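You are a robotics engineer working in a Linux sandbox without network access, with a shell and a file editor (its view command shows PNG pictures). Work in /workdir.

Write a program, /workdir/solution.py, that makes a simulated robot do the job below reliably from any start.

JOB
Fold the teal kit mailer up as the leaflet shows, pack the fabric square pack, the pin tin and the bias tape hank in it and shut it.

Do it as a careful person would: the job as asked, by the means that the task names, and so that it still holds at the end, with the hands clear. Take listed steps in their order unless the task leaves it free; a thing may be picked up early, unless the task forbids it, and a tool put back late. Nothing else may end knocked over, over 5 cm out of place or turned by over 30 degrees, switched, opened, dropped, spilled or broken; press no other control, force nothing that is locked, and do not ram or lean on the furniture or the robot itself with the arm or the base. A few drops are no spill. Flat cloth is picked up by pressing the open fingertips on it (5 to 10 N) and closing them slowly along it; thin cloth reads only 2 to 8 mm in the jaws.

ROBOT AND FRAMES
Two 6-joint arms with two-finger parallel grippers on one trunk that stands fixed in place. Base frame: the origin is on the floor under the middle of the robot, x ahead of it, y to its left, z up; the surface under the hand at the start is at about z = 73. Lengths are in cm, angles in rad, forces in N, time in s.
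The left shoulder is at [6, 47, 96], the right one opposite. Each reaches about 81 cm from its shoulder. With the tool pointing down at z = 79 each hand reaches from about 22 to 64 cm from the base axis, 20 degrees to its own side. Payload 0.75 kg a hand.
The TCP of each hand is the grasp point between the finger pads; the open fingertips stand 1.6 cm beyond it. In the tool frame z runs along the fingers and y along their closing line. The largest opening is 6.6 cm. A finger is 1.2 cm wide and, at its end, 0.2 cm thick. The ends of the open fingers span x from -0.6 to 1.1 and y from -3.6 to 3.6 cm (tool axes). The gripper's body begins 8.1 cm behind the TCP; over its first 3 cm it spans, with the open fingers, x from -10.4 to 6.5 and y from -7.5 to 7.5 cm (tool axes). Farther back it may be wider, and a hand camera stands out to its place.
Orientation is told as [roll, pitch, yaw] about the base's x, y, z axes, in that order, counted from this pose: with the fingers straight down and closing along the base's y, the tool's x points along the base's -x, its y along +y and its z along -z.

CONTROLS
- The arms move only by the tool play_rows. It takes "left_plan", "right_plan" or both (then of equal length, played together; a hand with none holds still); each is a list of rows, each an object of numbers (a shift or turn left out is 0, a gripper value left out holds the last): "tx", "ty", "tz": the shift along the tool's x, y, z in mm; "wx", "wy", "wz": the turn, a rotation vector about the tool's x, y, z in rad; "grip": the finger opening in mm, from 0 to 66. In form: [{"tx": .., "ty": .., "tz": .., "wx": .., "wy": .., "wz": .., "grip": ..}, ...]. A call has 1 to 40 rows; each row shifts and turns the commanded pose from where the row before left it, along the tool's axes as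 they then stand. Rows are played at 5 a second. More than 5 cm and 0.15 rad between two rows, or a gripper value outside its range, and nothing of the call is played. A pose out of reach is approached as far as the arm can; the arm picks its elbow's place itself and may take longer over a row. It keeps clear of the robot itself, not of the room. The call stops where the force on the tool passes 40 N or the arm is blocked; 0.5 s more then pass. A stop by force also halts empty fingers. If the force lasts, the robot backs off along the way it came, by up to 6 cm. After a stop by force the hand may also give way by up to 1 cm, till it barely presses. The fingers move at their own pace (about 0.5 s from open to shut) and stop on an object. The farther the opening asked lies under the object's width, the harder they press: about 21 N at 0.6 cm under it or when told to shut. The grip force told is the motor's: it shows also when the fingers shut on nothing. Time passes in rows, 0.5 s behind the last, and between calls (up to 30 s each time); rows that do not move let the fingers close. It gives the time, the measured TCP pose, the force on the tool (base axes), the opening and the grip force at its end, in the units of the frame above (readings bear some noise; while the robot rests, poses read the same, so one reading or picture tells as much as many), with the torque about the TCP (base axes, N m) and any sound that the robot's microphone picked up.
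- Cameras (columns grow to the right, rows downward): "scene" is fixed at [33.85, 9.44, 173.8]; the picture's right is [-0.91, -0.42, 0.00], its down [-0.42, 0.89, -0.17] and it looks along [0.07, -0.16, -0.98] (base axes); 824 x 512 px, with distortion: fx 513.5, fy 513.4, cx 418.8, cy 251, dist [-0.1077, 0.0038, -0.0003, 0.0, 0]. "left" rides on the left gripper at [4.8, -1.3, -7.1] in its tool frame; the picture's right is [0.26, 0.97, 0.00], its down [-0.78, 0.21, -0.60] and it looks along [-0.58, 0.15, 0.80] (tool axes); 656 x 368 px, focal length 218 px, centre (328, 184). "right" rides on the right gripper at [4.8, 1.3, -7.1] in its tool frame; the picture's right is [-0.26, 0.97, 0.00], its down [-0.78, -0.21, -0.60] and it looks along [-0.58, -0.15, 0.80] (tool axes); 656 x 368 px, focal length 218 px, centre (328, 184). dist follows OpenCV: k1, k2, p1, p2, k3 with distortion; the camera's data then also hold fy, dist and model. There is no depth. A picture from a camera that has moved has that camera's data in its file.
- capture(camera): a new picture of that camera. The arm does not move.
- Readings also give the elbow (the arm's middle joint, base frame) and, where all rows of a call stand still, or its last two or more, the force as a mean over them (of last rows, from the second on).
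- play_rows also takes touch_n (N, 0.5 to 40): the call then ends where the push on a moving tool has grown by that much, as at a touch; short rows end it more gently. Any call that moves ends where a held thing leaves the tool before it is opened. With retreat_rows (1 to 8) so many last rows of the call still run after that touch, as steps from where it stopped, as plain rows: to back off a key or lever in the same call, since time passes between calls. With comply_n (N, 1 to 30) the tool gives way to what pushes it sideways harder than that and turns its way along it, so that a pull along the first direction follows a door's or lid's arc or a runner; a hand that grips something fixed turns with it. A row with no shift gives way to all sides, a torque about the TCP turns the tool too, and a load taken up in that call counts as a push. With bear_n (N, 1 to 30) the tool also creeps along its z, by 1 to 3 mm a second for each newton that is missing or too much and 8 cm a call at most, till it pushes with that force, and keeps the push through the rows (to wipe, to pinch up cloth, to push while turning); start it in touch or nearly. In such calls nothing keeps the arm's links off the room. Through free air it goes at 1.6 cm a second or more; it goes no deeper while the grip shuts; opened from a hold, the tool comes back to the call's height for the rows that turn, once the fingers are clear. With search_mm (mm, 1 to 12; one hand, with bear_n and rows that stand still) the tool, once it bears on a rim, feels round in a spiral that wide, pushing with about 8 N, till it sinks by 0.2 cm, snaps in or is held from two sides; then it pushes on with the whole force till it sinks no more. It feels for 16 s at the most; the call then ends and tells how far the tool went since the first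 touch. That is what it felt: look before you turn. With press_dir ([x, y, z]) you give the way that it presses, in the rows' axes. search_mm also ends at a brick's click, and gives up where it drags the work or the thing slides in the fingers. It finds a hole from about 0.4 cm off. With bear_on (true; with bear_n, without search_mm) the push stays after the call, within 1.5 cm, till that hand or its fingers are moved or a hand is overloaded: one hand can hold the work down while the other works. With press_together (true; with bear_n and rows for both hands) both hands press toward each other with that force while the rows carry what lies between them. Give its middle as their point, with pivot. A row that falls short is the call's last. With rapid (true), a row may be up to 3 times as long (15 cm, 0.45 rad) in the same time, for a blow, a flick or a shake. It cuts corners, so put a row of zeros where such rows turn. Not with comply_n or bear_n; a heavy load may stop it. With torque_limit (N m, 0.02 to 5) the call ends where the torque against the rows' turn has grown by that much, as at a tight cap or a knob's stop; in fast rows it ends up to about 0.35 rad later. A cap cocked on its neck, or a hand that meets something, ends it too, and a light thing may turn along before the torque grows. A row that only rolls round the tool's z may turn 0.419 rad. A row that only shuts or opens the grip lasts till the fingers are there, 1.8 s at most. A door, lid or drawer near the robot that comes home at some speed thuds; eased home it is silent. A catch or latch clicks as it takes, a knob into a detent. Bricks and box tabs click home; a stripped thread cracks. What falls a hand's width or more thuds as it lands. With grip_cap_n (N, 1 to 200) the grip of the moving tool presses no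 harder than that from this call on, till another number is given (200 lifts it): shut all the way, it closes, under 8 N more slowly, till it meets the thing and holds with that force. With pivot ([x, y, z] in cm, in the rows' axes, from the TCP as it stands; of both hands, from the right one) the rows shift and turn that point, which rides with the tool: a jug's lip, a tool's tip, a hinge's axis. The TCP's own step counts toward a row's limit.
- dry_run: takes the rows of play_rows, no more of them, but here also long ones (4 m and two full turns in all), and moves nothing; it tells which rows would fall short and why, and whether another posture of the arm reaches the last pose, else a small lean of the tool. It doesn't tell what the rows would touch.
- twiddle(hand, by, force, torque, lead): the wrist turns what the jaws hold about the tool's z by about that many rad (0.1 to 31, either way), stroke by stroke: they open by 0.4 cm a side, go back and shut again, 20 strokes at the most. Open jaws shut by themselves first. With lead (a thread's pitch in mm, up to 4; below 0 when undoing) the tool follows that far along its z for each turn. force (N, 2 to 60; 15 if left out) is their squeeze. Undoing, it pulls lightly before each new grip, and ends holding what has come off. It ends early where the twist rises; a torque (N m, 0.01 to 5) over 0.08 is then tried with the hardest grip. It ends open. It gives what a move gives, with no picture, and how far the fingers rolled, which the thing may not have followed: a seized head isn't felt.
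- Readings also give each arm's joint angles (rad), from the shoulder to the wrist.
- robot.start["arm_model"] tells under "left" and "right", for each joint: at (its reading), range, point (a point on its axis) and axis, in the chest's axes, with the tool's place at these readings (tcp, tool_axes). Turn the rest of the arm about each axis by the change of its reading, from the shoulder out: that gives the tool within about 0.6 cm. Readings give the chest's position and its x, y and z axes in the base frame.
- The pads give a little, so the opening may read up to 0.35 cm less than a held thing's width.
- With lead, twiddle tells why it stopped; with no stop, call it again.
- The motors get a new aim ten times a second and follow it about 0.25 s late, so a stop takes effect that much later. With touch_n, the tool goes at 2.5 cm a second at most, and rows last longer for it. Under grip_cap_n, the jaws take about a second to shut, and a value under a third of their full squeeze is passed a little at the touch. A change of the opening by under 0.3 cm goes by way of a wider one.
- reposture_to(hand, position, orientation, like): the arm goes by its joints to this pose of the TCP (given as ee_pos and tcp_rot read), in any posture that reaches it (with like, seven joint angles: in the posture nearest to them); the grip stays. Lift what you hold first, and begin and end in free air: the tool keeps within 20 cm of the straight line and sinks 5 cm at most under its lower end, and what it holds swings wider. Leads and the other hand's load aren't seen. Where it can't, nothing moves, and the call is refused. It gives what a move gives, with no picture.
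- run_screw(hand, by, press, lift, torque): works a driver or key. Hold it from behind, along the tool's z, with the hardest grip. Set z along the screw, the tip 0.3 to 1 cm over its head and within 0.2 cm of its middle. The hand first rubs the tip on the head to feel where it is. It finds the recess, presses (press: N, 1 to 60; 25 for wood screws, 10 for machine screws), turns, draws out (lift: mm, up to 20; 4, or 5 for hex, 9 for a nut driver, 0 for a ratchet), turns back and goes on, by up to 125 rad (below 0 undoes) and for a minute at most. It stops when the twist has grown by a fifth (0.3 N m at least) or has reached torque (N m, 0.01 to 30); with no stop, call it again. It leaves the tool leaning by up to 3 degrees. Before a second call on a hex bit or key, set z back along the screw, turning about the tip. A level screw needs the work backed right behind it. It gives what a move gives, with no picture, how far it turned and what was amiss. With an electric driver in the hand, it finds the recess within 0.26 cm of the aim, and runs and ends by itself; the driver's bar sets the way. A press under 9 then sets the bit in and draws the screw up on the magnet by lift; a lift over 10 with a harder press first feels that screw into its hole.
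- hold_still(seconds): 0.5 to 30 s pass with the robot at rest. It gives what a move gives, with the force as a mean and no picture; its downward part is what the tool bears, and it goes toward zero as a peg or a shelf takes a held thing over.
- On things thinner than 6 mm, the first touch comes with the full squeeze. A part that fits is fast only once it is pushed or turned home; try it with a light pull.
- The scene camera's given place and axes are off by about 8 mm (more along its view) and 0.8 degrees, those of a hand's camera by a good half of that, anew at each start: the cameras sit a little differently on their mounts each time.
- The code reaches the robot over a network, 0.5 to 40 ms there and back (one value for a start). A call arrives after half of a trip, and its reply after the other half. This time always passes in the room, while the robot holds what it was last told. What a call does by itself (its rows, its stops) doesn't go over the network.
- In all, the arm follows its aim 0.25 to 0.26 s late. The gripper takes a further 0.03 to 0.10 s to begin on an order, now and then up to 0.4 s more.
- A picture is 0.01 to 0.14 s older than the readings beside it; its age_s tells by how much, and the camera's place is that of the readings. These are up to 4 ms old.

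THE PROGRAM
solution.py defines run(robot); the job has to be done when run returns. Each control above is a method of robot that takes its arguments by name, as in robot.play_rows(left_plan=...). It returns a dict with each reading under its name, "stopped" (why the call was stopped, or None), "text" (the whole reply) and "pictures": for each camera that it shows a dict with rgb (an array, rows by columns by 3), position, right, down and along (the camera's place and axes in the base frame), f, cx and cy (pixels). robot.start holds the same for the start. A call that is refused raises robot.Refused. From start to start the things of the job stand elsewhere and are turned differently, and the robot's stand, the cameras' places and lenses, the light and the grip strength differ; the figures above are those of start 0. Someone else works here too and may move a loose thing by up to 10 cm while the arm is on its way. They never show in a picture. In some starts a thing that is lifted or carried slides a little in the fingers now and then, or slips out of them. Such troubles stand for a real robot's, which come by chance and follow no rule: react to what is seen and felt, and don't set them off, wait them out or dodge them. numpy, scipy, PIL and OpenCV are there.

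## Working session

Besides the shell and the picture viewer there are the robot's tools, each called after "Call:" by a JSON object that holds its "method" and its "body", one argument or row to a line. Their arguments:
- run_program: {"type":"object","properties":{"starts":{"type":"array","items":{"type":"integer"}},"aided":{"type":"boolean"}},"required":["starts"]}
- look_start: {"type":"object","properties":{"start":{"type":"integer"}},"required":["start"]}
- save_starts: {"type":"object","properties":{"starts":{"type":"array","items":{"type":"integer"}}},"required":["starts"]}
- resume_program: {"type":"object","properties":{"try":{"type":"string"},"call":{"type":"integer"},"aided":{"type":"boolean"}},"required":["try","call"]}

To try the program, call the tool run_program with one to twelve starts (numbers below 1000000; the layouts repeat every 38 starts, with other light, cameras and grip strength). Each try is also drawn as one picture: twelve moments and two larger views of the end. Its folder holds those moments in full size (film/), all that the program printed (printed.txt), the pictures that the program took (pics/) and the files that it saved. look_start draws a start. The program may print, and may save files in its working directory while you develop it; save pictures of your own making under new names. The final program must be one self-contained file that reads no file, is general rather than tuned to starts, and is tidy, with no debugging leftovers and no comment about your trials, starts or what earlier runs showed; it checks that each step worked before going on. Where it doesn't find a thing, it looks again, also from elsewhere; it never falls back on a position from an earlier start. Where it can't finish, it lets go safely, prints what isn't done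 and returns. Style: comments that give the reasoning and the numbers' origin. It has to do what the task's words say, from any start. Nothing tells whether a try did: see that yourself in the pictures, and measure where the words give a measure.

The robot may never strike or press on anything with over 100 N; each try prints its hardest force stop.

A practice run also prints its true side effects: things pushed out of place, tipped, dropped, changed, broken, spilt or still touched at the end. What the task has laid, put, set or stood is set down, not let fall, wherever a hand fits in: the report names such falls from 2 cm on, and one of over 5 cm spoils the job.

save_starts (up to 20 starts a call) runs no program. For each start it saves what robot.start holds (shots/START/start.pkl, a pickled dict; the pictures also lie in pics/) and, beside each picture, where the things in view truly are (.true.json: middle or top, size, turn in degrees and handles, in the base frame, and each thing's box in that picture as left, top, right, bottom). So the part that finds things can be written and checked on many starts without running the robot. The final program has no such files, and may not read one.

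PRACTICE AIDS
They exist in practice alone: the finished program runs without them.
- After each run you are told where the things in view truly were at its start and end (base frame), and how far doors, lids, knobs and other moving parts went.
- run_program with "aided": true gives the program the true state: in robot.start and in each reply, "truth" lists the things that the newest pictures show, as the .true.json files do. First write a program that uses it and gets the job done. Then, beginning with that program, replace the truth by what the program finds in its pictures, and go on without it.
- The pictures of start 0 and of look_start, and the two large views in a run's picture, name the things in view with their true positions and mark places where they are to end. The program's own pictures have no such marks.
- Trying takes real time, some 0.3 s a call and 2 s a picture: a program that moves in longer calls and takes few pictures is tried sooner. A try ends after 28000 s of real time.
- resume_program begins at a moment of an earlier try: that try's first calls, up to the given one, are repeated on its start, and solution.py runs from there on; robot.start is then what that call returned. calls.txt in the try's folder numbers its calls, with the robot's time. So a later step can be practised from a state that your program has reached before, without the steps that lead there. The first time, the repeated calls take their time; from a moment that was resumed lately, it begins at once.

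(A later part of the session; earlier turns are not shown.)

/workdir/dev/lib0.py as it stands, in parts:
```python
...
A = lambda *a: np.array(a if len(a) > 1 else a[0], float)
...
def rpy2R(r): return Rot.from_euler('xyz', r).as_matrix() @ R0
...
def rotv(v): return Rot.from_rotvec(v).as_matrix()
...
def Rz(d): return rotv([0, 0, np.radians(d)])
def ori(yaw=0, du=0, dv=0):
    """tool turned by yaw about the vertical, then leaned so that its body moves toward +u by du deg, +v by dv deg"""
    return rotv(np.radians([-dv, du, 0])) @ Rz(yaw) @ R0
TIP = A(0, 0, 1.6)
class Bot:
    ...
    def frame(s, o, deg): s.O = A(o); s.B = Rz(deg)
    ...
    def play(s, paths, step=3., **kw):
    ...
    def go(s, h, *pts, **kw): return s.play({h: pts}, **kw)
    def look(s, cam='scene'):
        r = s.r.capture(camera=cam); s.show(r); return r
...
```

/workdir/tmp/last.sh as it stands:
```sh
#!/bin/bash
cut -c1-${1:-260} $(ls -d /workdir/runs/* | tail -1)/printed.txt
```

Call:
{"method": "run_program", "body": {
  "starts": [0],
  "aided": true
}}

```text
start 0: the program ran to its end; ended at 24 s after 18 calls; force stops 0; side effects: none; picture: runs/005_start0/film.png
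truly, at the start (base frame, cm): teal kit mailer middle [37.0, -14.0, 73.1], turned -105.0 degrees; fabric square pack middle [41.3, 18.1, 74.2], turned -85.0 degrees; teal kit mailer inside top [37.4, -14.1, 73.3], turned -105.0 degrees; pin tin middle [49.1, 17.9, 74.2], turned -94.0 degrees; bias tape hank middle [56.6, 18.7, 74.2], turned -86.0 degrees; notions tray middle [48.8, 18.3, 73.6], turned -89.0 degrees; teal kit mailer front wall middle [28.5, -11.7, 73.1], turned to 0.0 degrees (shut 90.0, open 0.0); teal kit mailer left front ear middle [31.6, -0.6, 73.1], turned to -0.0 degrees (shut 90.0, open 0.0); teal kit mailer left outer wall middle [40.3, -1.9, 73.1], turned to -0.0 degrees (shut 90.0, open 0.0); teal kit mailer left wall top middle [41.2, 1.5, 73.1], turned to 0.0 degrees (shut 90.0, open 0.0); teal kit mailer back wall middle [45.5, -16.3, 73.1], turned to -0.0 degrees (shut 90.0, open 0.0); teal kit mailer left back ear middle [48.4, -5.1, 73.1], turned to 0.0 degrees (shut 90.0, open 0.0); teal kit mailer left inner wall middle [42.1, 4.8, 73.1], turned to 0.0 degrees (shut 90.0, open 0.0); teal kit mailer right front ear middle [25.6, -22.8, 73.1], turned to -0.0 degrees (shut 90.0, open 0.0); teal kit mailer right outer wall middle [33.7, -26.0, 73.1], turned to -0.0 degrees (shut 90.0, open 0.0); teal kit mailer right back ear middle [42.3, -27.3, 73.1], turned to 0.0 degrees (shut 90.0, open 0.0)
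truly, at the end (base frame, cm): teal kit mailer middle [37.0, -14.0, 73.1], turned -105.0 degrees; fabric square pack middle [41.3, 18.1, 74.2], turned -85.0 degrees; teal kit mailer inside top [37.4, -14.1, 73.3], turned -105.0 degrees; pin tin middle [49.1, 17.9, 74.2], turned -94.0 degrees; bias tape hank middle [56.6, 18.7, 74.2], turned -86.0 degrees; teal kit mailer left outer wall middle [40.3, -1.9, 73.1], turned to -0.0 degrees (shut 90.0, open 0.0); teal kit mailer left wall top middle [41.2, 1.5, 73.1], turned to 0.0 degrees (shut 90.0, open 0.0); teal kit mailer left front ear middle [31.6, -0.6, 73.1], turned to -0.0 degrees (shut 90.0, open 0.0); teal kit mailer left inner wall middle [42.1, 4.8, 73.1], turned to 0.0 degrees (shut 90.0, open 0.0); teal kit mailer left back ear middle [48.4, -5.1, 73.1], turned to 0.0 degrees (shut 90.0, open 0.0); teal kit mailer right back ear middle [42.3, -27.3, 73.1], turned to 0.0 degrees (shut 90.0, open 0.0); teal kit mailer right outer wall middle [33.7, -26.0, 73.1], turned to -0.0 degrees (shut 90.0, open 0.0); teal kit mailer front wall middle [28.5, -11.7, 73.1], turned to 0.0 degrees (shut 90.0, open 0.0); teal kit mailer right wall top middle [32.8, -29.4, 73.1], turned to 0.0 degrees (shut 90.0, open 0.0); teal kit mailer right inner wall middle [31.9, -32.7, 73.1], turned to 0.0 degrees (shut 90.0, open 0.0); teal kit mailer back wall middle [45.5, -16.3, 73.1], turned to -0.0 degrees (shut 90.0, open 0.0)
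truly, parts that move: teal kit mailer front wall turns from 90 (shut) to 0 (open) degrees: 0 at the start, 0 to 0 on the way, 0 at the end; teal kit mailer left front ear turns from 90 (shut) to 0 (open) degrees: -0 at the start, -0 to -0 on the way, -0 at the end; teal kit mailer left outer wall turns from 90 (shut) to 0 (open) degrees: -0 at the start, -0 to -0 on the way, -0 at the end; teal kit mailer left wall top turns from 90 (shut) to 0 (open) degrees: 0 at the start, 0 to 0 on the way, 0 at the end; teal kit mailer back wall turns from 90 (shut) to 0 (open) degrees: -0 at the start, -0 to -0 on the way, -0 at the end; teal kit mailer left back ear turns from 90 (shut) to 0 (open) degrees: 0 at the start, 0 to 0 on the way, 0 at the end; teal kit mailer left inner wall turns from 90 (shut) to 0 (open) degrees: 0 at the start, 0 to 0 on the way, 0 at the end; teal kit mailer right front ear turns from 90 (shut) to 0 (open) degrees: -0 at the start, -0 to -0 on the way, -0 at the end
2.0 l [38.  8. 86.] err [-0.03  0.21  0.21] rot [ 1. -0. -0.] F [-9.2 10.4 -0.6] g 0.0
5.2 r [ 38. -12.  88.] err [0.04 0.4  0.52] rot [ 1. -1.  0.] F [0.4 0.8 3.6] g 6.58
6.3 r [38. -4. 88.] err [-0.22 -0.28  0.2 ] rot [0. 0. 0.] F [-6.  -6.8  1.4] g 6.58
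   TRUTH box [ 37.  -14.   73.1] yaw -15.0 tilt 0 | 
9.5 l [38.  8. 86.] err [ 0.17 -0.01  0.16] rot [-0. -1. -1.] F [-1.7  2.9  1.6] g 0.0
   TRUTH box [ 37.  -14.   73.1] yaw -15.0 tilt 0 | 
   TRUTH box [ 37.  -14.   73.1] yaw -15.0 tilt 0 | 
10.5 l [38.  8. 86.] err [0.18 0.   0.15] rot [ 0. -1. -0.] F [-0.5  1.3  1.1] g 3.03
   TRUTH box [ 37.  -14.   73.1] yaw -15.0 tilt 0 | 
12.0 r [ 38. -16.  92.] err [ 0.08  0.28 -0.24] rot [0. 0. 0.] F [ 8.2  4.5 -2.6] g 6.58
   TRUTH box [ 37.  -14.   73.1] yaw -15.0 tilt 0 | 
15.2 l [38.  8. 86.] err [0.15 0.09 0.04] rot [ 0. -0.  1.] F [-2.3  3.7  0.3] g 6.6
   TRUTH box [ 37.  -14.   73.1] yaw -15.0 tilt 0 | 
16.6 r [ 38. -26.  92.] err [-0.02  0.39 -0.09] rot [1. 1. 0.] F [ 8.3  3.4 -3.8] g 6.58
20.5 l [40.  0. 90.] err [-0.24 -0.13  0.06] rot [ 1.  0. -0.] F [-6.8  4.7  4.4] g 6.6
   TRUTH box [ 37.  -14.   73.1] yaw -15.0 tilt 0 | 
23.6 l [40.  0. 90.] err [-0.24 -0.21 -0.01] rot [ 0. -0. -0.] F [-7.2  4.1  2.8] g 6.6
   TRUTH box [ 37.  -14.   73.1] yaw -15.0 tilt 0 |
```

```bash
cd /workdir; CTR=[40,8,90] Z=100 python3 tmp/mont.py - - 2 1.5
```

```text
/workdir/runs/005_start0 8
```

View /workdir/tmp/a.png

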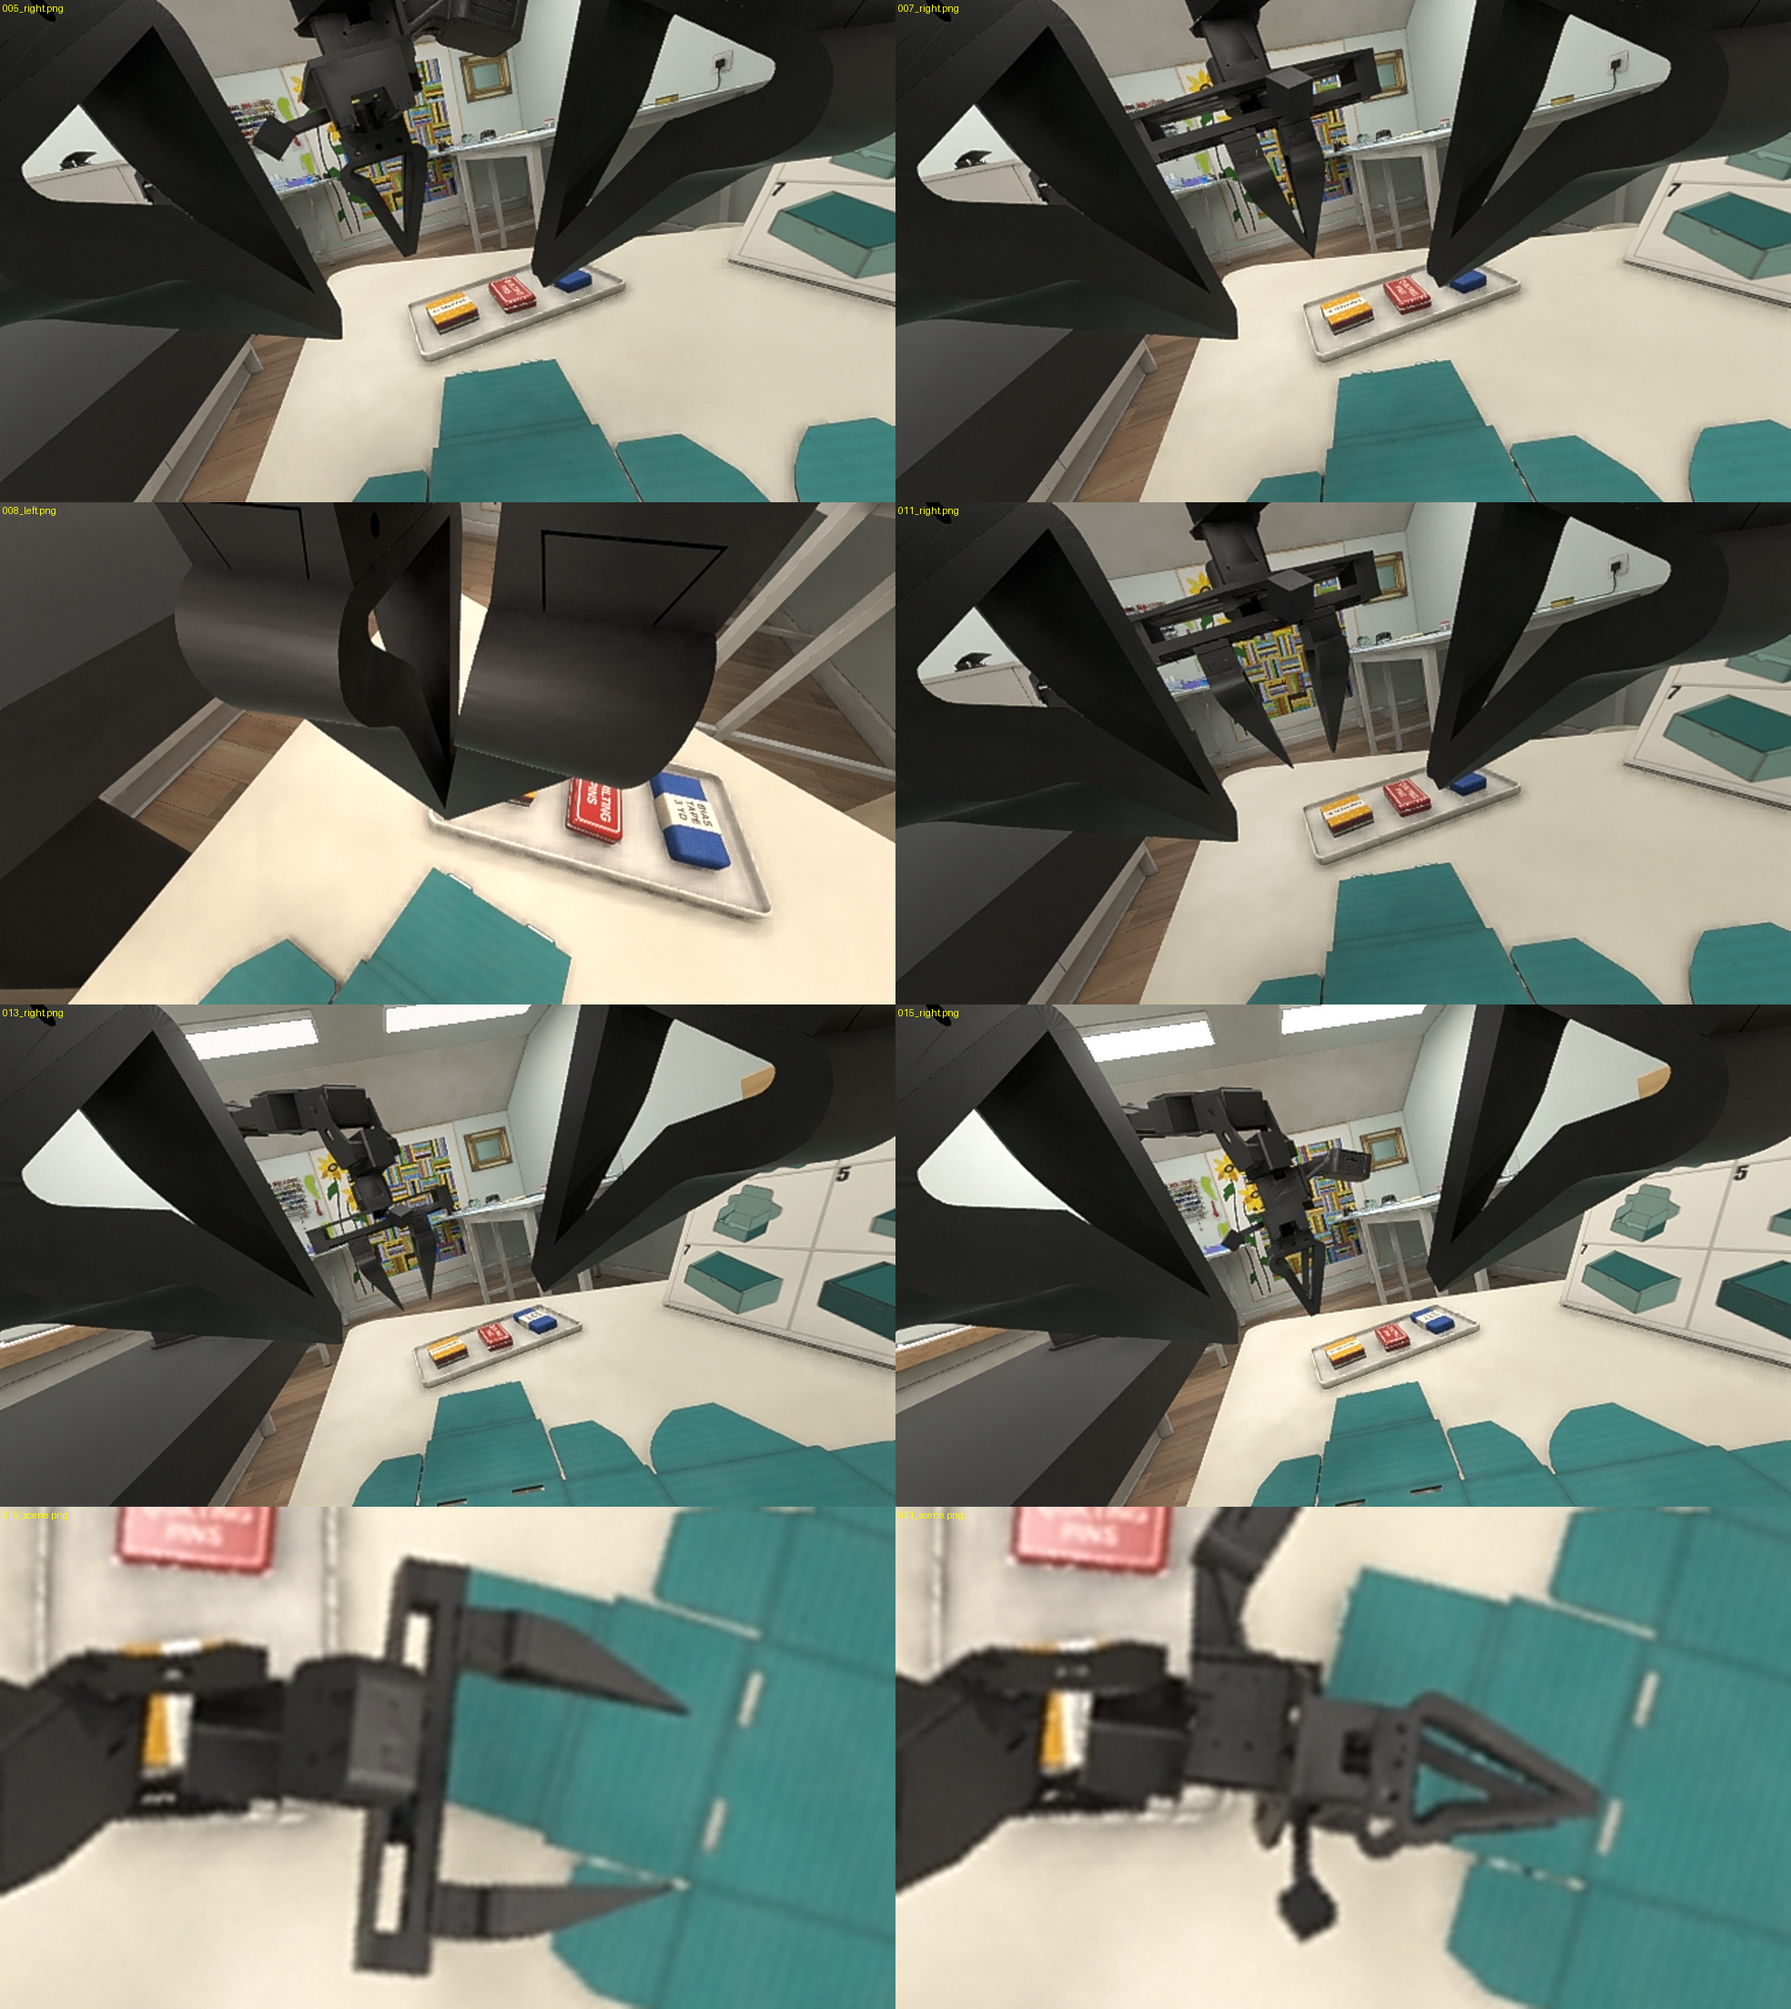

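```bash
cd /workdir; ls . dev runs; python3 -c "import mujoco; print(mujoco.__version__)"; python3 - <<'E'
import importlib.metadata as m
print(sorted(d.metadata['Name'] for d in m.distributions()))
E
```

```text
.:
dev
pics
runs
shots
solution.py
start0
tmp

dev:
e1.py
lib0.py

runs:
003_start0
004_start0
005_start0
3.10.0
['PyOpenGL', 'absl-py', 'etils', 'fsspec', 'glfw', 'importlib_resources', 'mujoco', 'numpy', 'opencv-python-headless', 'pillow', 'scipy', 'typing_extensions', 'zipp']
```

```bash
cd /workdir; cat > dev/e1.py <<'E'
def arc(r, a0, a1, n, v, R, h=-5.65, s=-1):
    return [([h + s * r * np.cos(np.radians(a)), v, .15 + r * np.sin(np.radians(a))], R) for a in np.linspace(a0, a1, n)]
def run(robot):
    b = Bot(robot); b.frame([37, -14, 73], -15)
    RL = ori(-90, 10, 30); RR = ori(90, -10, -10)
    b.play({'left': [([4, 7, 12], RL, 0)], 'right': [([-13.5, -5, 10], RR, 0)]})
    b.play({'left': [([4, 7, 2], RL, 0)], 'right': [([-13.5, -5, 2], RR, 0)]})
    for z in (1, .5, 0, -.4, -.8): b.go('left', ([4, 7, z],))
    for z in (1, .5, 0.2, 0, -.2): b.go('right', ([-13.5, -5, z],))
    b.look('right')
    for u in (-12.5, -12, -11.6, -11.2):
        b.go('right', ([u, -5, -.1],)); b.look('right')
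    b.go('right', ([-11, -5, .5],), ([-10.6, -5, 1.2],), step=.4); b.look('right')
    b.go('right', *arc(5, 15, 45, 4, -5, RR), step=1); b.look('scene')
    b.go('right', *arc(5, 45, 90, 5, -5, RR), step=1); b.look('scene')
    b.go('right', ([-13, -5, 6],), step=1); b.look('scene')
    robot.hold_still(seconds=5); b.look('scene')
E
cat dev/lib0.py dev/e1.py > solution.py
```

```text
(no output)
```

Call:
{"method": "run_program", "body": {
  "starts": [0],
  "aided": true
}}

```text
start 0: the program ran to its end; ended at 27 s after 31 calls; force stops 0; side effects: none; picture: runs/006_start0/film.png
truly, at the start (base frame, cm): teal kit mailer middle [37.0, -14.0, 73.1], turned -105.0 degrees; fabric square pack middle [41.3, 18.1, 74.2], turned -85.0 degrees; teal kit mailer inside top [37.4, -14.1, 73.3], turned -105.0 degrees; pin tin middle [49.1, 17.9, 74.2], turned -94.0 degrees; bias tape hank middle [56.6, 18.7, 74.2], turned -86.0 degrees; notions tray middle [48.8, 18.3, 73.6], turned -89.0 degrees; teal kit mailer front wall middle [28.5, -11.7, 73.1], turned to 0.0 degrees (shut 90.0, open 0.0); teal kit mailer left front ear middle [31.6, -0.6, 73.1], turned to -0.0 degrees (shut 90.0, open 0.0); teal kit mailer left outer wall middle [40.3, -1.9, 73.1], turned to -0.0 degrees (shut 90.0, open 0.0); teal kit mailer left wall top middle [41.2, 1.5, 73.1], turned to 0.0 degrees (shut 90.0, open 0.0); teal kit mailer back wall middle [45.5, -16.3, 73.1], turned to -0.0 degrees (shut 90.0, open 0.0); teal kit mailer left back ear middle [48.4, -5.1, 73.1], turned to 0.0 degrees (shut 90.0, open 0.0); teal kit mailer left inner wall middle [42.1, 4.8, 73.1], turned to 0.0 degrees (shut 90.0, open 0.0); teal kit mailer right front ear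 middle [25.6, -22.8, 73.1], turned to -0.0 degrees (shut 90.0, open 0.0); teal kit mailer right outer wall middle [33.7, -26.0, 73.1], turned to -0.0 degrees (shut 90.0, open 0.0); teal kit mailer right back ear middle [42.3, -27.3, 73.1], turned to 0.0 degrees (shut 90.0, open 0.0)
truly, at the end (base frame, cm): teal kit mailer middle [37.0, -14.0, 73.1], turned -105.0 degrees; fabric square pack middle [41.3, 18.1, 74.2], turned -85.0 degrees; teal kit mailer inside top [37.4, -14.1, 73.3], turned -105.0 degrees; pin tin middle [49.1, 17.9, 74.2], turned -94.0 degrees; bias tape hank middle [56.6, 18.7, 74.2], turned -86.0 degrees; teal kit mailer left outer wall middle [40.3, -1.9, 73.1], turned to -0.0 degrees (shut 90.0, open 0.0); teal kit mailer left back ear middle [48.4, -5.1, 73.1], turned to 0.0 degrees (shut 90.0, open 0.0); teal kit mailer left wall top middle [41.2, 1.5, 73.1], turned to 0.0 degrees (shut 90.0, open 0.0); teal kit mailer back wall middle [45.5, -16.3, 73.1], turned to -0.0 degrees (shut 90.0, open 0.0); teal kit mailer left inner wall middle [42.1, 4.8, 73.1], turned to 0.0 degrees (shut 90.0, open 0.0); teal kit mailer left front ear middle [31.6, -0.6, 73.1], turned to -0.0 degrees (shut 90.0, open 0.0); teal kit mailer right front ear middle [25.6, -22.8, 73.1], turned to -0.0 degrees (shut 90.0, open 0.0); teal kit mailer front wall middle [28.5, -11.7, 73.1], turned to 0.0 degrees (shut 90.0, open 0.0); teal kit mailer left lid wing middle [56.6, -8.4, 73.1], turned to 0.0 degrees (shut 90.0, open 0.0); teal kit mailer lid middle [53.8, -18.6, 73.1], turned to -0.0 degrees (shut 90.0, open 0.0); teal kit mailer right outer wall middle [33.7, -26.0, 73.1], turned to -0.0 degrees (shut 90.0, open 0.0)
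truly, parts that move: teal kit mailer front wall turns from 90 (shut) to 0 (open) degrees: 0 at the start, 0 to 0 on the way, 0 at the end; teal kit mailer left front ear turns from 90 (shut) to 0 (open) degrees: -0 at the start, -0 to -0 on the way, -0 at the end; teal kit mailer left outer wall turns from 90 (shut) to 0 (open) degrees: -0 at the start, -0 to -0 on the way, -0 at the end; teal kit mailer left wall top turns from 90 (shut) to 0 (open) degrees: 0 at the start, 0 to 0 on the way, 0 at the end; teal kit mailer back wall turns from 90 (shut) to 0 (open) degrees: -0 at the start, -0 to -0 on the way, -0 at the end; teal kit mailer left back ear turns from 90 (shut) to 0 (open) degrees: 0 at the start, 0 to 0 on the way, 0 at the end; teal kit mailer left inner wall turns from 90 (shut) to 0 (open) degrees: 0 at the start, 0 to 0 on the way, 0 at the end; teal kit mailer right front ear turns from 90 (shut) to 0 (open) degrees: -0 at the start, -0 to -0 on the way, -0 at the end
as the arm can: row 1 (row 1: joint 2 at its end (1 is at the shoulder); short by 0.9 cm and 0.0 rad)
6.6 l [4. 7. 0.] err [-0.48  1.91  7.1 ] rot [-0.  0. -0.] F [ 0.14 -0.9   3.9 ] g 0.0 left hand out of reach, approached as far as the arm can: row 1 (row 1: joint 2 at its end (1 is at the shoulder); short by 1.0 cm and 0.0 rad)
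7.3 l [ 4.   7.  -0.4] err [-0.48  1.71  7.06] rot [-0. -0.  0.] F [-0.01  0.41  5.7 ] g 0.0 left hand out of reach, approached as far as the arm can: row 1 (row 1: joint 2 at its end (1 is at the shoulder); short by 1.7 cm and 0.0 rad)
8.0 l [ 4.   7.  -0.8] err [-0.79  1.81  5.5 ] rot [0. 1. 0.] F [ 9.75 -4.32  0.7 ] g 0.0 left hand out of reach, approached as far as the arm can: row 1 (row 1: joint 2 at its end (1 is at the shoulder); short by 1.7 cm and 0.0 rad)
8.8 r [-13.5  -5.    1. ] err [0.23 0.33 5.97] rot [ 1. -0. -0.] F [1.55 1.55 2.7 ] g 0.0
9.5 r [-13.5  -5.    0.5] err [0.2  0.42 5.9 ] rot [ 1. -0. -0.] F [0.75 1.86 4.5 ] g 0.0
10.2 r [-13.5  -5.    0.2] err [0.17 0.38 5.88] rot [ 1. -0.  0.] F [1.06 1.84 3.7 ] g 0.0
10.9 r [-13.5  -5.    0. ] err [0.19 0.35 5.87] rot [ 1. -0.  0.] F [0.94 1.91 4.6 ] g 0.0
11.7 r [-13.5  -5.   -0.2] err [0.18 0.31 5.79] rot [ 1. -0.  0.] F [-0.12  0.07  3.7 ] g 0.0
   TRUTH box [0.  0.  0.1] yaw -15.0 tilt 0 | 
12.4 r [-12.5  -5.   -0.1] err [-0.04  0.09  5.64] rot [ 0. -0. -0.] F [-2.03 -2.1   1.4 ] g 0.0
   TRUTH box [0.  0.  0.1] yaw -15.0 tilt 0 | 
13.2 r [-12.   -5.   -0.1] err [-0.06 -0.04  5.59] rot [ 0. -0.  0.] F [-2.54 -5.96  2.7 ] g 0.0
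   TRUTH box [0.  0.  0.1] yaw -15.0 tilt 0 | 
13.9 r [-11.6  -5.   -0.1] err [-0.14 -0.01  5.62] rot [ 0. -0.  0.] F [-2.35 -5.91  2.2 ] g 0.0
   TRUTH box [0.  0.  0.1] yaw -15.0 tilt 0 | 
14.7 r [-11.2  -5.   -0.1] err [-0.06 -0.09  5.55] rot [ 0. -0.  0.] F [-2.5  -5.74  2.7 ] g 0.0
   TRUTH box [0.  0.  0.1] yaw -15.0 tilt 0 | 
16.3 r [-10.6  -5.    1.2] err [-0.18 -0.29  4.84] rot [-1.  0.  0.] F [-1.96 -0.42 -5.9 ] g 0.0
   TRUTH box [0.  0.  0.1] yaw -15.0 tilt 0 | 
17.6 r [-9.19 -5.    3.69] err [-0.27 -0.31  4.83] rot [-1.  0.  0.] F [-1.49 -1.02 -6.3 ] g 0.0
   TRUTH box [0.  0.  0.1] yaw -15.0 tilt 0 | 
19.2 r [-5.65 -5.    5.15] err [-0.29 -0.26  5.06] rot [-0.  0.  0.] F [-2.01 -1.78 -3.3 ] g 0.0
   TRUTH box [0.  0.  0.1] yaw -15.0 tilt 0 | 
21.4 r [-13.  -5.   6.] err [0.33 0.13 5.18] rot [ 0. -0. -0.] F [ 2.31  6.83 -3.1 ] g 0.0
   TRUTH box [0.  0.  0.1] yaw -15.0 tilt 0 | 
   TRUTH box [0.  0.  0.1] yaw -15.0 tilt 0 |
```

```bash
cd /workdir; tmp/last.sh | head -24; CTR=[34,-12,75] Z=130 python3 tmp/mont.py - - 3 .9
```

```text
3.4 l [ 4.  7. 12.] err [-0.57  3.38  0.76] rot [ 4.  2. 10.] F [-9.66  4.76  1.3 ] g 0.0 left hand out of reach, approached as far as the arm can: row 14 (row 14: joint 2 at its end (1 is at the shoulder); short by 0.9 cm and 0.052 rad)
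3.4 r [-13.5  -5.   10. ] err [ 0.26  0.1  -0.15] rot [ 0. -0. -1.] F [ 1.43  7.42 -2.8 ] g 0.0 left hand out of reach, approached as far as the arm can: row 14 (row 14: joint 2 at its end (1 is at the shoulder); short by 0.9 cm and 0.052 rad)
4.3 l [4. 7. 2.] err [-0.46  3.12  9.44] rot [3. 1. 9.] F [-6.48  4.48  2.6 ] g 0.0 left hand out of reach, approached as far as the arm can: row 1 (row 1: joint 2 at its end (1 is at the shoulder); short by 1.4 cm and 0.017 rad)
4.3 r [-13.5  -5.    2. ] err [0.2  0.37 5.88] rot [ 1. -0. -0.] F [ 1.73 -0.26  3.9 ] g 0.0 left hand out of reach, approached as far as the arm can: row 1 (row 1: joint 2 at its end (1 is at the shoulder); short by 1.4 cm and 0.017 rad)
5.1 l [4. 7. 1.] err [-0.34  2.46  9.54] rot [-1. -1.  0.] F [0.28 0.9  5.1 ] g 0.0 left hand out of reach, approached as far as the arm can: row 1 (row 1: joint 2 at its end (1 is at the shoulder); short by 1.0 cm and 0.0 rad)
5.8 l [4.  7.  0.5] err [-0.33  2.13  8.59] rot [-0. -0.  0.] F [-1.08  2.09  5.1 ] g 0.0 left hand out of reach, approached as far as the arm can: row 1 (row 1: joint 2 at its end (1 is at the shoulder); short by 0.9 cm and 0.0 rad)
6.6 l [4. 7. 0.] err [-0.48  1.91  7.1 ] rot [-0.  0. -0.] F [ 0.14 -0.9   3.9 ] g 0.0 left hand out of reach, approached as far as the arm can: row 1 (row 1: joint 2 at its end (1 is at the shoulder); short by 1.0 cm and 0.0 rad)
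7.3 l [ 4.   7.  -0.4] err [-0.48  1.71  7.06] rot [-0. -0.  0.] F [-0.01  0.41  5.7 ] g 0.0 left hand out of reach, approached as far as the arm can: row 1 (row 1: joint 2 at its end (1 is at the shoulder); short by 1.7 cm and 0.0 rad)
8.0 l [ 4.   7.  -0.8] err [-0.79  1.81  5.5 ] rot [0. 1. 0.] F [ 9.75 -4.32  0.7 ] g 0.0 left hand out of reach, approached as far as the arm can: row 1 (row 1: joint 2 at its end (1 is at the shoulder); short by 1.7 cm and 0.0 rad)
8.8 r [-13.5  -5.    1. ] err [0.23 0.33 5.97] rot [ 1. -0. -0.] F [1.55 1.55 2.7 ] g 0.0
9.5 r [-13.5  -5.    0.5] err [0.2  0.42 5.9 ] rot [ 1. -0. -0.] F [0.75 1.86 4.5 ] g 0.0
10.2 r [-13.5  -5.    0.2] err [0.17 0.38 5.88] rot [ 1. -0.  0.] F [1.06 1.84 3.7 ] g 0.0
10.9 r [-13.5  -5.    0. ] err [0.19 0.35 5.87] rot [ 1. -0.  0.] F [0.94 1.91 4.6 ] g 0.0
11.7 r [-13.5  -5.   -0.2] err [0.18 0.31 5.79] rot [ 1. -0.  0.] F [-0.12  0.07  3.7 ] g 0.0
   TRUTH box [0.  0.  0.1] yaw -15.0 tilt 0 | 
12.4 r [-12.5  -5.   -0.1] err [-0.04  0.09  5.64] rot [ 0. -0. -0.] F [-2.03 -2.1   1.4 ] g 0.0
   TRUTH box [0.  0.  0.1] yaw -15.0 tilt 0 | 
13.2 r [-12.   -5.   -0.1] err [-0.06 -0.04  5.59] rot [ 0. -0.  0.] F [-2.54 -5.96  2.7 ] g 0.0
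   TRUTH box [0.  0.  0.1] yaw -15.0 tilt 0 | 
13.9 r [-11.6  -5.   -0.1] err [-0.14 -0.01  5.62] rot [ 0. -0.  0.] F [-2.35 -5.91  2.2 ] g 0.0
   TRUTH box [0.  0.  0.1] yaw -15.0 tilt 0 | 
14.7 r [-11.2  -5.   -0.1] err [-0.06 -0.09  5.55] rot [ 0. -0.  0.] F [-2.5  -5.74  2.7 ] g 0.0
   TRUTH box [0.  0.  0.1] yaw -15.0 tilt 0 | 
16.3 r [-10.6  -5.    1.2] err [-0.18 -0.29  4.84] rot [-1.  0.  0.] F [-1.96 -0.42 -5.9 ] g 0.0
/workdir/runs/006_start0 10
```

View /workdir/tmp/a.png

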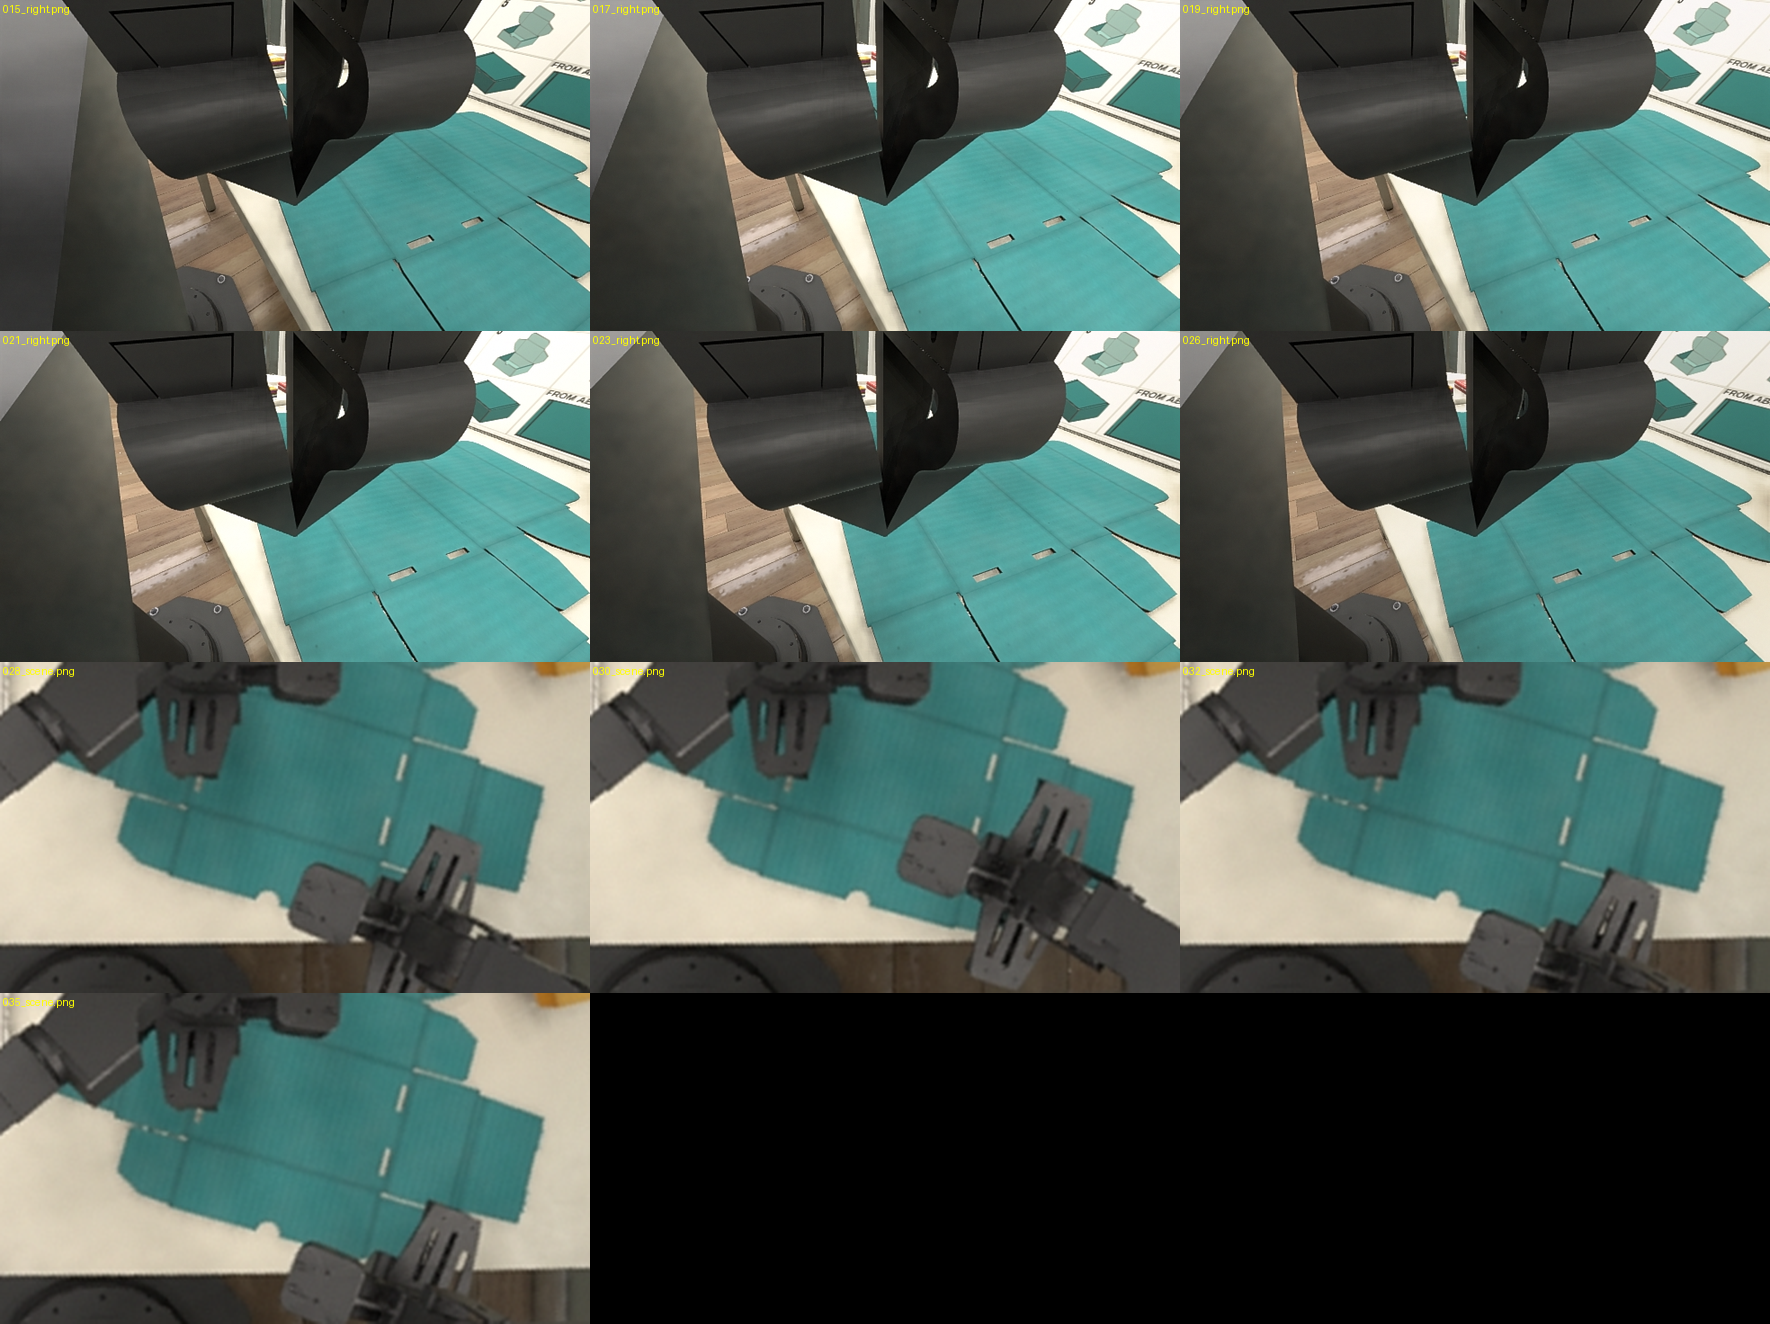

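```bash
cd /workdir; cat >> dev/lib0.py <<'E'
L1, L2, L3 = 30.58, 30.0, 20.0
def ik(h, p, R):
    """joint angles (yaw, shoulder, elbow, forearm roll, wrist pitch, tool roll) for a TCP pose, and reach margin"""
    S = A(6, 47 if h == 'left' else -47, 96); w = p - R[:, 2] * L3 - S
    r, z = np.hypot(w[0], w[1]), w[2]; az = np.arctan2(w[1], w[0]); d = np.hypot(r, z)
    rmax = 30.2 + np.sqrt(max(0, 30 ** 2 - (z - 4.6) ** 2)) if z < 9 else np.sqrt(max(0, 60.4 ** 2 - z * z))
    d = min(d, L1 + L2 - .01)
    up = np.arctan2(z, r) + np.arccos((L1 ** 2 + d * d - L2 ** 2) / (2 * L1 * d))
    fo = np.arctan2(z, r) - np.arccos((L2 ** 2 + d * d - L1 ** 2) / (2 * L2 * d))
    F = rotv([0, 0, az]) @ rotv([0, -fo, 0])
    t = F.T @ R[:, 2]
    pitch = np.arccos(np.clip(t[0], -1, 1)); roll = np.arctan2(t[1], -t[2])
    G = F @ rotv([roll, 0, 0]) @ rotv([0, pitch, 0])
    y = G.T @ R[:, 1]
    return np.degrees([az, np.pi / 2 - up, fo, roll, pitch, np.arctan2(y[2], y[1])]), rmax - r
E
cat > dev/e1.py <<'E'
def arc(r, a0, a1, n, v, R, h=-5.65, s=-1):
    return [([h + s * r * np.cos(np.radians(a)), v, .15 + r * np.sin(np.radians(a))], R) for a in np.linspace(a0, a1, n)]
def run(robot):
    b = Bot(robot); b.frame([33.5, -4.7, 73], 3)
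    RL = ori(-90, 0, 15); RR = ori(90, 0, -15)
    b.play({'left': [([2, 8, 12], RL, 0)], 'right': [([-13.2, -6, 10], RR, 0)]})
    b.play({'left': [([2, 8, 2], RL, 0)], 'right': [([-13.2, -6, 2], RR, 0)]})
    for z in (1, .5, 0, -.4, -.8): b.go('left', ([2, 8, z],))
    for z in (1, .5, 0.2, 0, -.2): b.go('right', ([-13.2, -6, z],))
    b.look('right')
    for u in (-12.5, -12, -11.6, -11.2):
        b.go('right', ([u, -6, -.1],)); b.look('right')
    b.go('right', ([-11, -6, .5],), ([-10.6, -6, 1.2],), step=.4); b.look('right')
    b.go('right', *arc(5, 15, 45, 4, -6, RR), step=1); b.look('scene')
    b.go('right', *arc(5, 45, 90, 5, -6, RR), step=1); b.look('scene')
    b.go('right', ([-12, -6, 7],), step=1); b.look('scene')
    robot.hold_still(seconds=5); b.look('scene')
E
cat dev/lib0.py dev/e1.py > solution.py; python3 - <<'E'
exec(open('/workdir/dev/lib0.py').read())
print(ik('left',A(42.59, 24.65, 96.19),rpy2R([0.012, 0.019, -0.002])), np.degrees([0.55, 0.284, 0.0, 1.52, 0.0, 1.36, 0.546]))
print(ik('right',A(34.07, -9.03, 99.33),rpy2R([-0.017, 0.012, 0.005])), np.degrees([0.934, 0.421, 0.0, 1.206, 0.0, 1.538, 0.927]))
B=Rz(3)
for h,t,R in (('left',[2,8,0],ori(-90,0,15)),('right',[-13,-6,0],ori(90,0,-15))):
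    print(ik(h,A(33.5,-4.7,73)+B@A(t)-B@R@TIP,B@R))
E
```

```text
(array([-31.43,  27.54, -13.36,   0.02,  77.93, -31.31]), np.float64(13.602065344194614)) [31.51 16.27  0.   87.09  0.   77.92 31.28]
(array([53.54, 35.32, -3.11, -0.03, 88.08, 53.25]), np.float64(8.079097727071805)) [53.51 24.12  0.   69.1   0.   88.12 53.11]
(array([-52.87,  54.99, -40.99, -13.86,  37.31,  44.31]), np.float64(11.743146200214056))
(array([ 63.28,  38.25, -60.65,  24.82,  17.8 , -52.63]), np.float64(25.796936238470984))
```

Call:
{"method": "run_program", "body": {
  "starts": [16],
  "aided": true
}}

```text
start 16: the program ran to its end; ended at 27 s after 31 calls; force stops 0; side effects: kit box is still touched; kit box left side is still touched; picture: runs/007_start16/film.png
truly, at the start (base frame, cm): teal kit mailer middle [33.5, -4.7, 73.1], turned -87.0 degrees; fabric square pack middle [61.9, 16.8, 74.2], turned 91.0 degrees; teal kit mailer inside top [33.9, -4.6, 73.3], turned -87.0 degrees; pin tin middle [54.1, 17.6, 74.2], turned 82.0 degrees; bias tape hank middle [46.6, 17.3, 74.2], turned 90.0 degrees; teal kit mailer right outer wall middle [34.2, -17.1, 73.1], turned to -0.0 degrees (shut 90.0, open 0.0); teal kit mailer right wall top middle [34.4, -20.6, 73.1], turned to 0.0 degrees (shut 90.0, open 0.0); teal kit mailer right front ear middle [25.5, -16.6, 73.1], turned to -0.0 degrees (shut 90.0, open 0.0); teal kit mailer right back ear middle [42.8, -15.7, 73.1], turned to 0.0 degrees (shut 90.0, open 0.0); teal kit mailer front wall middle [24.7, -5.1, 73.1], turned to 0.0 degrees (shut 90.0, open 0.0); teal kit mailer back wall middle [42.3, -4.2, 73.1], turned to -0.0 degrees (shut 90.0, open 0.0); teal kit mailer left inner wall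 middle [32.4, 14.7, 73.1], turned to 0.0 degrees (shut 90.0, open 0.0); teal kit mailer left wall top middle [32.6, 11.3, 73.1], turned to 0.0 degrees (shut 90.0, open 0.0); teal kit mailer right inner wall middle [34.6, -24.1, 73.1], turned to 0.0 degrees (shut 90.0, open 0.0); teal kit mailer left outer wall middle [32.8, 7.8, 73.1], turned to -0.0 degrees (shut 90.0, open 0.0); teal kit mailer left front ear middle [24.2, 6.3, 73.1], turned to -0.0 degrees (shut 90.0, open 0.0)
truly, at the end (base frame, cm): teal kit mailer middle [33.6, -4.9, 73.2], turned -87.0 degrees; fabric square pack middle [61.9, 16.8, 74.2], turned 91.0 degrees; teal kit mailer inside top [34.0, -4.9, 73.3], turned -87.0 degrees; pin tin middle [54.1, 17.6, 74.2], turned 82.0 degrees; bias tape hank middle [46.6, 17.3, 74.2], turned 90.0 degrees; teal kit mailer left outer wall middle [33.0, 7.5, 73.2], turned to 0.0 degrees (shut 90.0, open 0.0); teal kit mailer left back ear middle [41.7, 7.0, 73.2], turned to 0.0 degrees (shut 90.0, open 0.0); teal kit mailer left wall top middle [32.8, 11.0, 73.2], turned to -0.0 degrees (shut 90.0, open 0.0); teal kit mailer right front ear middle [25.6, -16.9, 73.2], turned to -0.0 degrees (shut 90.0, open 0.0); teal kit mailer front wall middle [24.9, -5.4, 73.2], turned to 0.0 degrees (shut 90.0, open 0.0); teal kit mailer left inner wall middle [32.6, 14.5, 73.2], turned to -0.0 degrees (shut 90.0, open 0.0); teal kit mailer back wall middle [42.4, -4.5, 73.2], turned to 0.0 degrees (shut 90.0, open 0.0); teal kit mailer left front ear middle [24.4, 6.1, 73.2], turned to 0.0 degrees (shut 90.0, open 0.0); teal kit mailer left lid wing middle [50.5, 6.5, 73.2], turned to 0.0 degrees (shut 90.0, open 0.0); teal kit mailer right outer wall middle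 [34.3, -17.4, 73.2], turned to -0.0 degrees (shut 90.0, open 0.0); teal kit mailer right wall top middle [34.5, -20.9, 73.2], turned to -0.0 degrees (shut 90.0, open 0.0)
truly, parts that move: teal kit mailer right outer wall turns from 90 (shut) to 0 (open) degrees: -0 at the start, -0 to -0 on the way, -0 at the end; teal kit mailer right wall top turns from 90 (shut) to 0 (open) degrees: 0 at the start, 0 to 0 on the way, -0 at the end; teal kit mailer right front ear turns from 90 (shut) to 0 (open) degrees: -0 at the start, -0 to -0 on the way, -0 at the end; teal kit mailer right back ear turns from 90 (shut) to 0 (open) degrees: 0 at the start, 0 to 0 on the way, 0 at the end; teal kit mailer front wall turns from 90 (shut) to 0 (open) degrees: 0 at the start, 0 to 0 on the way, 0 at the end; teal kit mailer back wall turns from 90 (shut) to 0 (open) degrees: -0 at the start, -0 to -0 on the way, 0 at the end; teal kit mailer left inner wall turns from 90 (shut) to 0 (open) degrees: 0 at the start, 0 to 0 on the way, -0 at the end; teal kit mailer left wall top turns from 90 (shut) to 0 (open) degrees: 0 at the start, 0 to 0 on the way, -0 at the end
87 1.26 3.8 ] g 0.0 right hand out of reach, approached as far as the arm can: row 1 (row 1: the arm would meet the robot's body; short by 2.8 cm and 0.0 rad)
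11.9 r [-13.2  -6.   -0.2] err [0.72 0.29 2.64] rot [0. 0. 0.] F [ 0.75 -1.04  4.4 ] g 0.0 right hand out of reach, approached as far as the arm can: row 1 (row 1: the arm would meet the robot's body; short by 2.7 cm and 0.0 rad)
   TRUTH box [ 0.09 -0.2   0.1 ] yaw 3.0 tilt 0 | 
12.7 r [-12.5  -6.   -0.1] err [0.01 0.29 2.53] rot [0. 0. 0.] F [-0.56  0.83  3.7 ] g 0.0 right hand out of reach, approached as far as the arm can: row 1 (row 1: the arm would meet the robot's body; short by 2.7 cm and 0.0 rad)
   TRUTH box [ 0.09 -0.2   0.1 ] yaw 3.0 tilt 0 | 
13.5 r [-12.   -6.   -0.1] err [-0.49  0.28  2.53] rot [-0.  0.  0.] F [-1.73 -0.51  3.5 ] g 0.0 right hand out of reach, approached as far as the arm can: row 1 (row 1: the arm would meet the robot's body; short by 2.6 cm and 0.0 rad)
   TRUTH box [ 0.09 -0.2   0.1 ] yaw 3.0 tilt 0 | 
14.2 r [-11.6  -6.   -0.1] err [-0.92  0.26  2.51] rot [-0.  0. -0.] F [-0.06 -1.1   3.1 ] g 0.0 right hand out of reach, approached as far as the arm can: row 1 (row 1: the arm would meet the robot's body; short by 2.6 cm and 0.0 rad)
   TRUTH box [ 0.09 -0.2   0.1 ] yaw 3.0 tilt 0 | 
15.0 r [-11.2  -6.   -0.1] err [-1.32  0.26  2.5 ] rot [-0.  0. -0.] F [-0.13 -0.49  3.5 ] g 0.0 right hand out of reach, approached as far as the arm can: row 1 (row 1: the arm would meet the robot's body; short by 2.6 cm and 0.0 rad)
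   TRUTH box [ 0.09 -0.2   0.1 ] yaw 3.0 tilt 0 | 
16.0 r [-10.6  -6.    1.2] err [-1.93  0.25  1.19] rot [-0.  0. -0.] F [-1.22 -0.34  3.  ] g 0.0 right hand out of reach, approached as far as the arm can: row 2 (row 2: the arm would meet the robot's body; short by 0.4 cm and 0.0 rad)
   TRUTH box [ 0.09 -0.2   0.1 ] yaw 3.0 tilt 0 | 
16.8 r [-9.19 -6.    3.69] err [-3.35  0.25 -1.31] rot [ 0. -0. -1.] F [-0.76 -1.06  4.  ] g 0.0 right hand out of reach, approached as far as the arm can: row 1 (row 1: the arm would meet the robot's body; short by 0.8 cm and 0.0 rad)
   TRUTH box [ 0.09 -0.2   0.1 ] yaw 3.0 tilt 0 | 
19.0 r [-5.65 -6.    5.15] err [-0.46 -0.03 -0.33] rot [-0.  0.  0.] F [-6.26 -4.78  1.7 ] g 0.0
   TRUTH box [ 0.09 -0.2   0.1 ] yaw 3.0 tilt 0 | 
21.0 r [-12.  -6.   7.] err [ 0.09 -0.19 -0.67] rot [-1.  0.  0.] F [ 3.98  7.2  -4.2 ] g 0.0
   TRUTH box [ 0.09 -0.2   0.1 ] yaw 3.0 tilt 0 | 
   TRUTH box [ 0.09 -0.2   0.2 ] yaw 3.0 tilt 0 |
```

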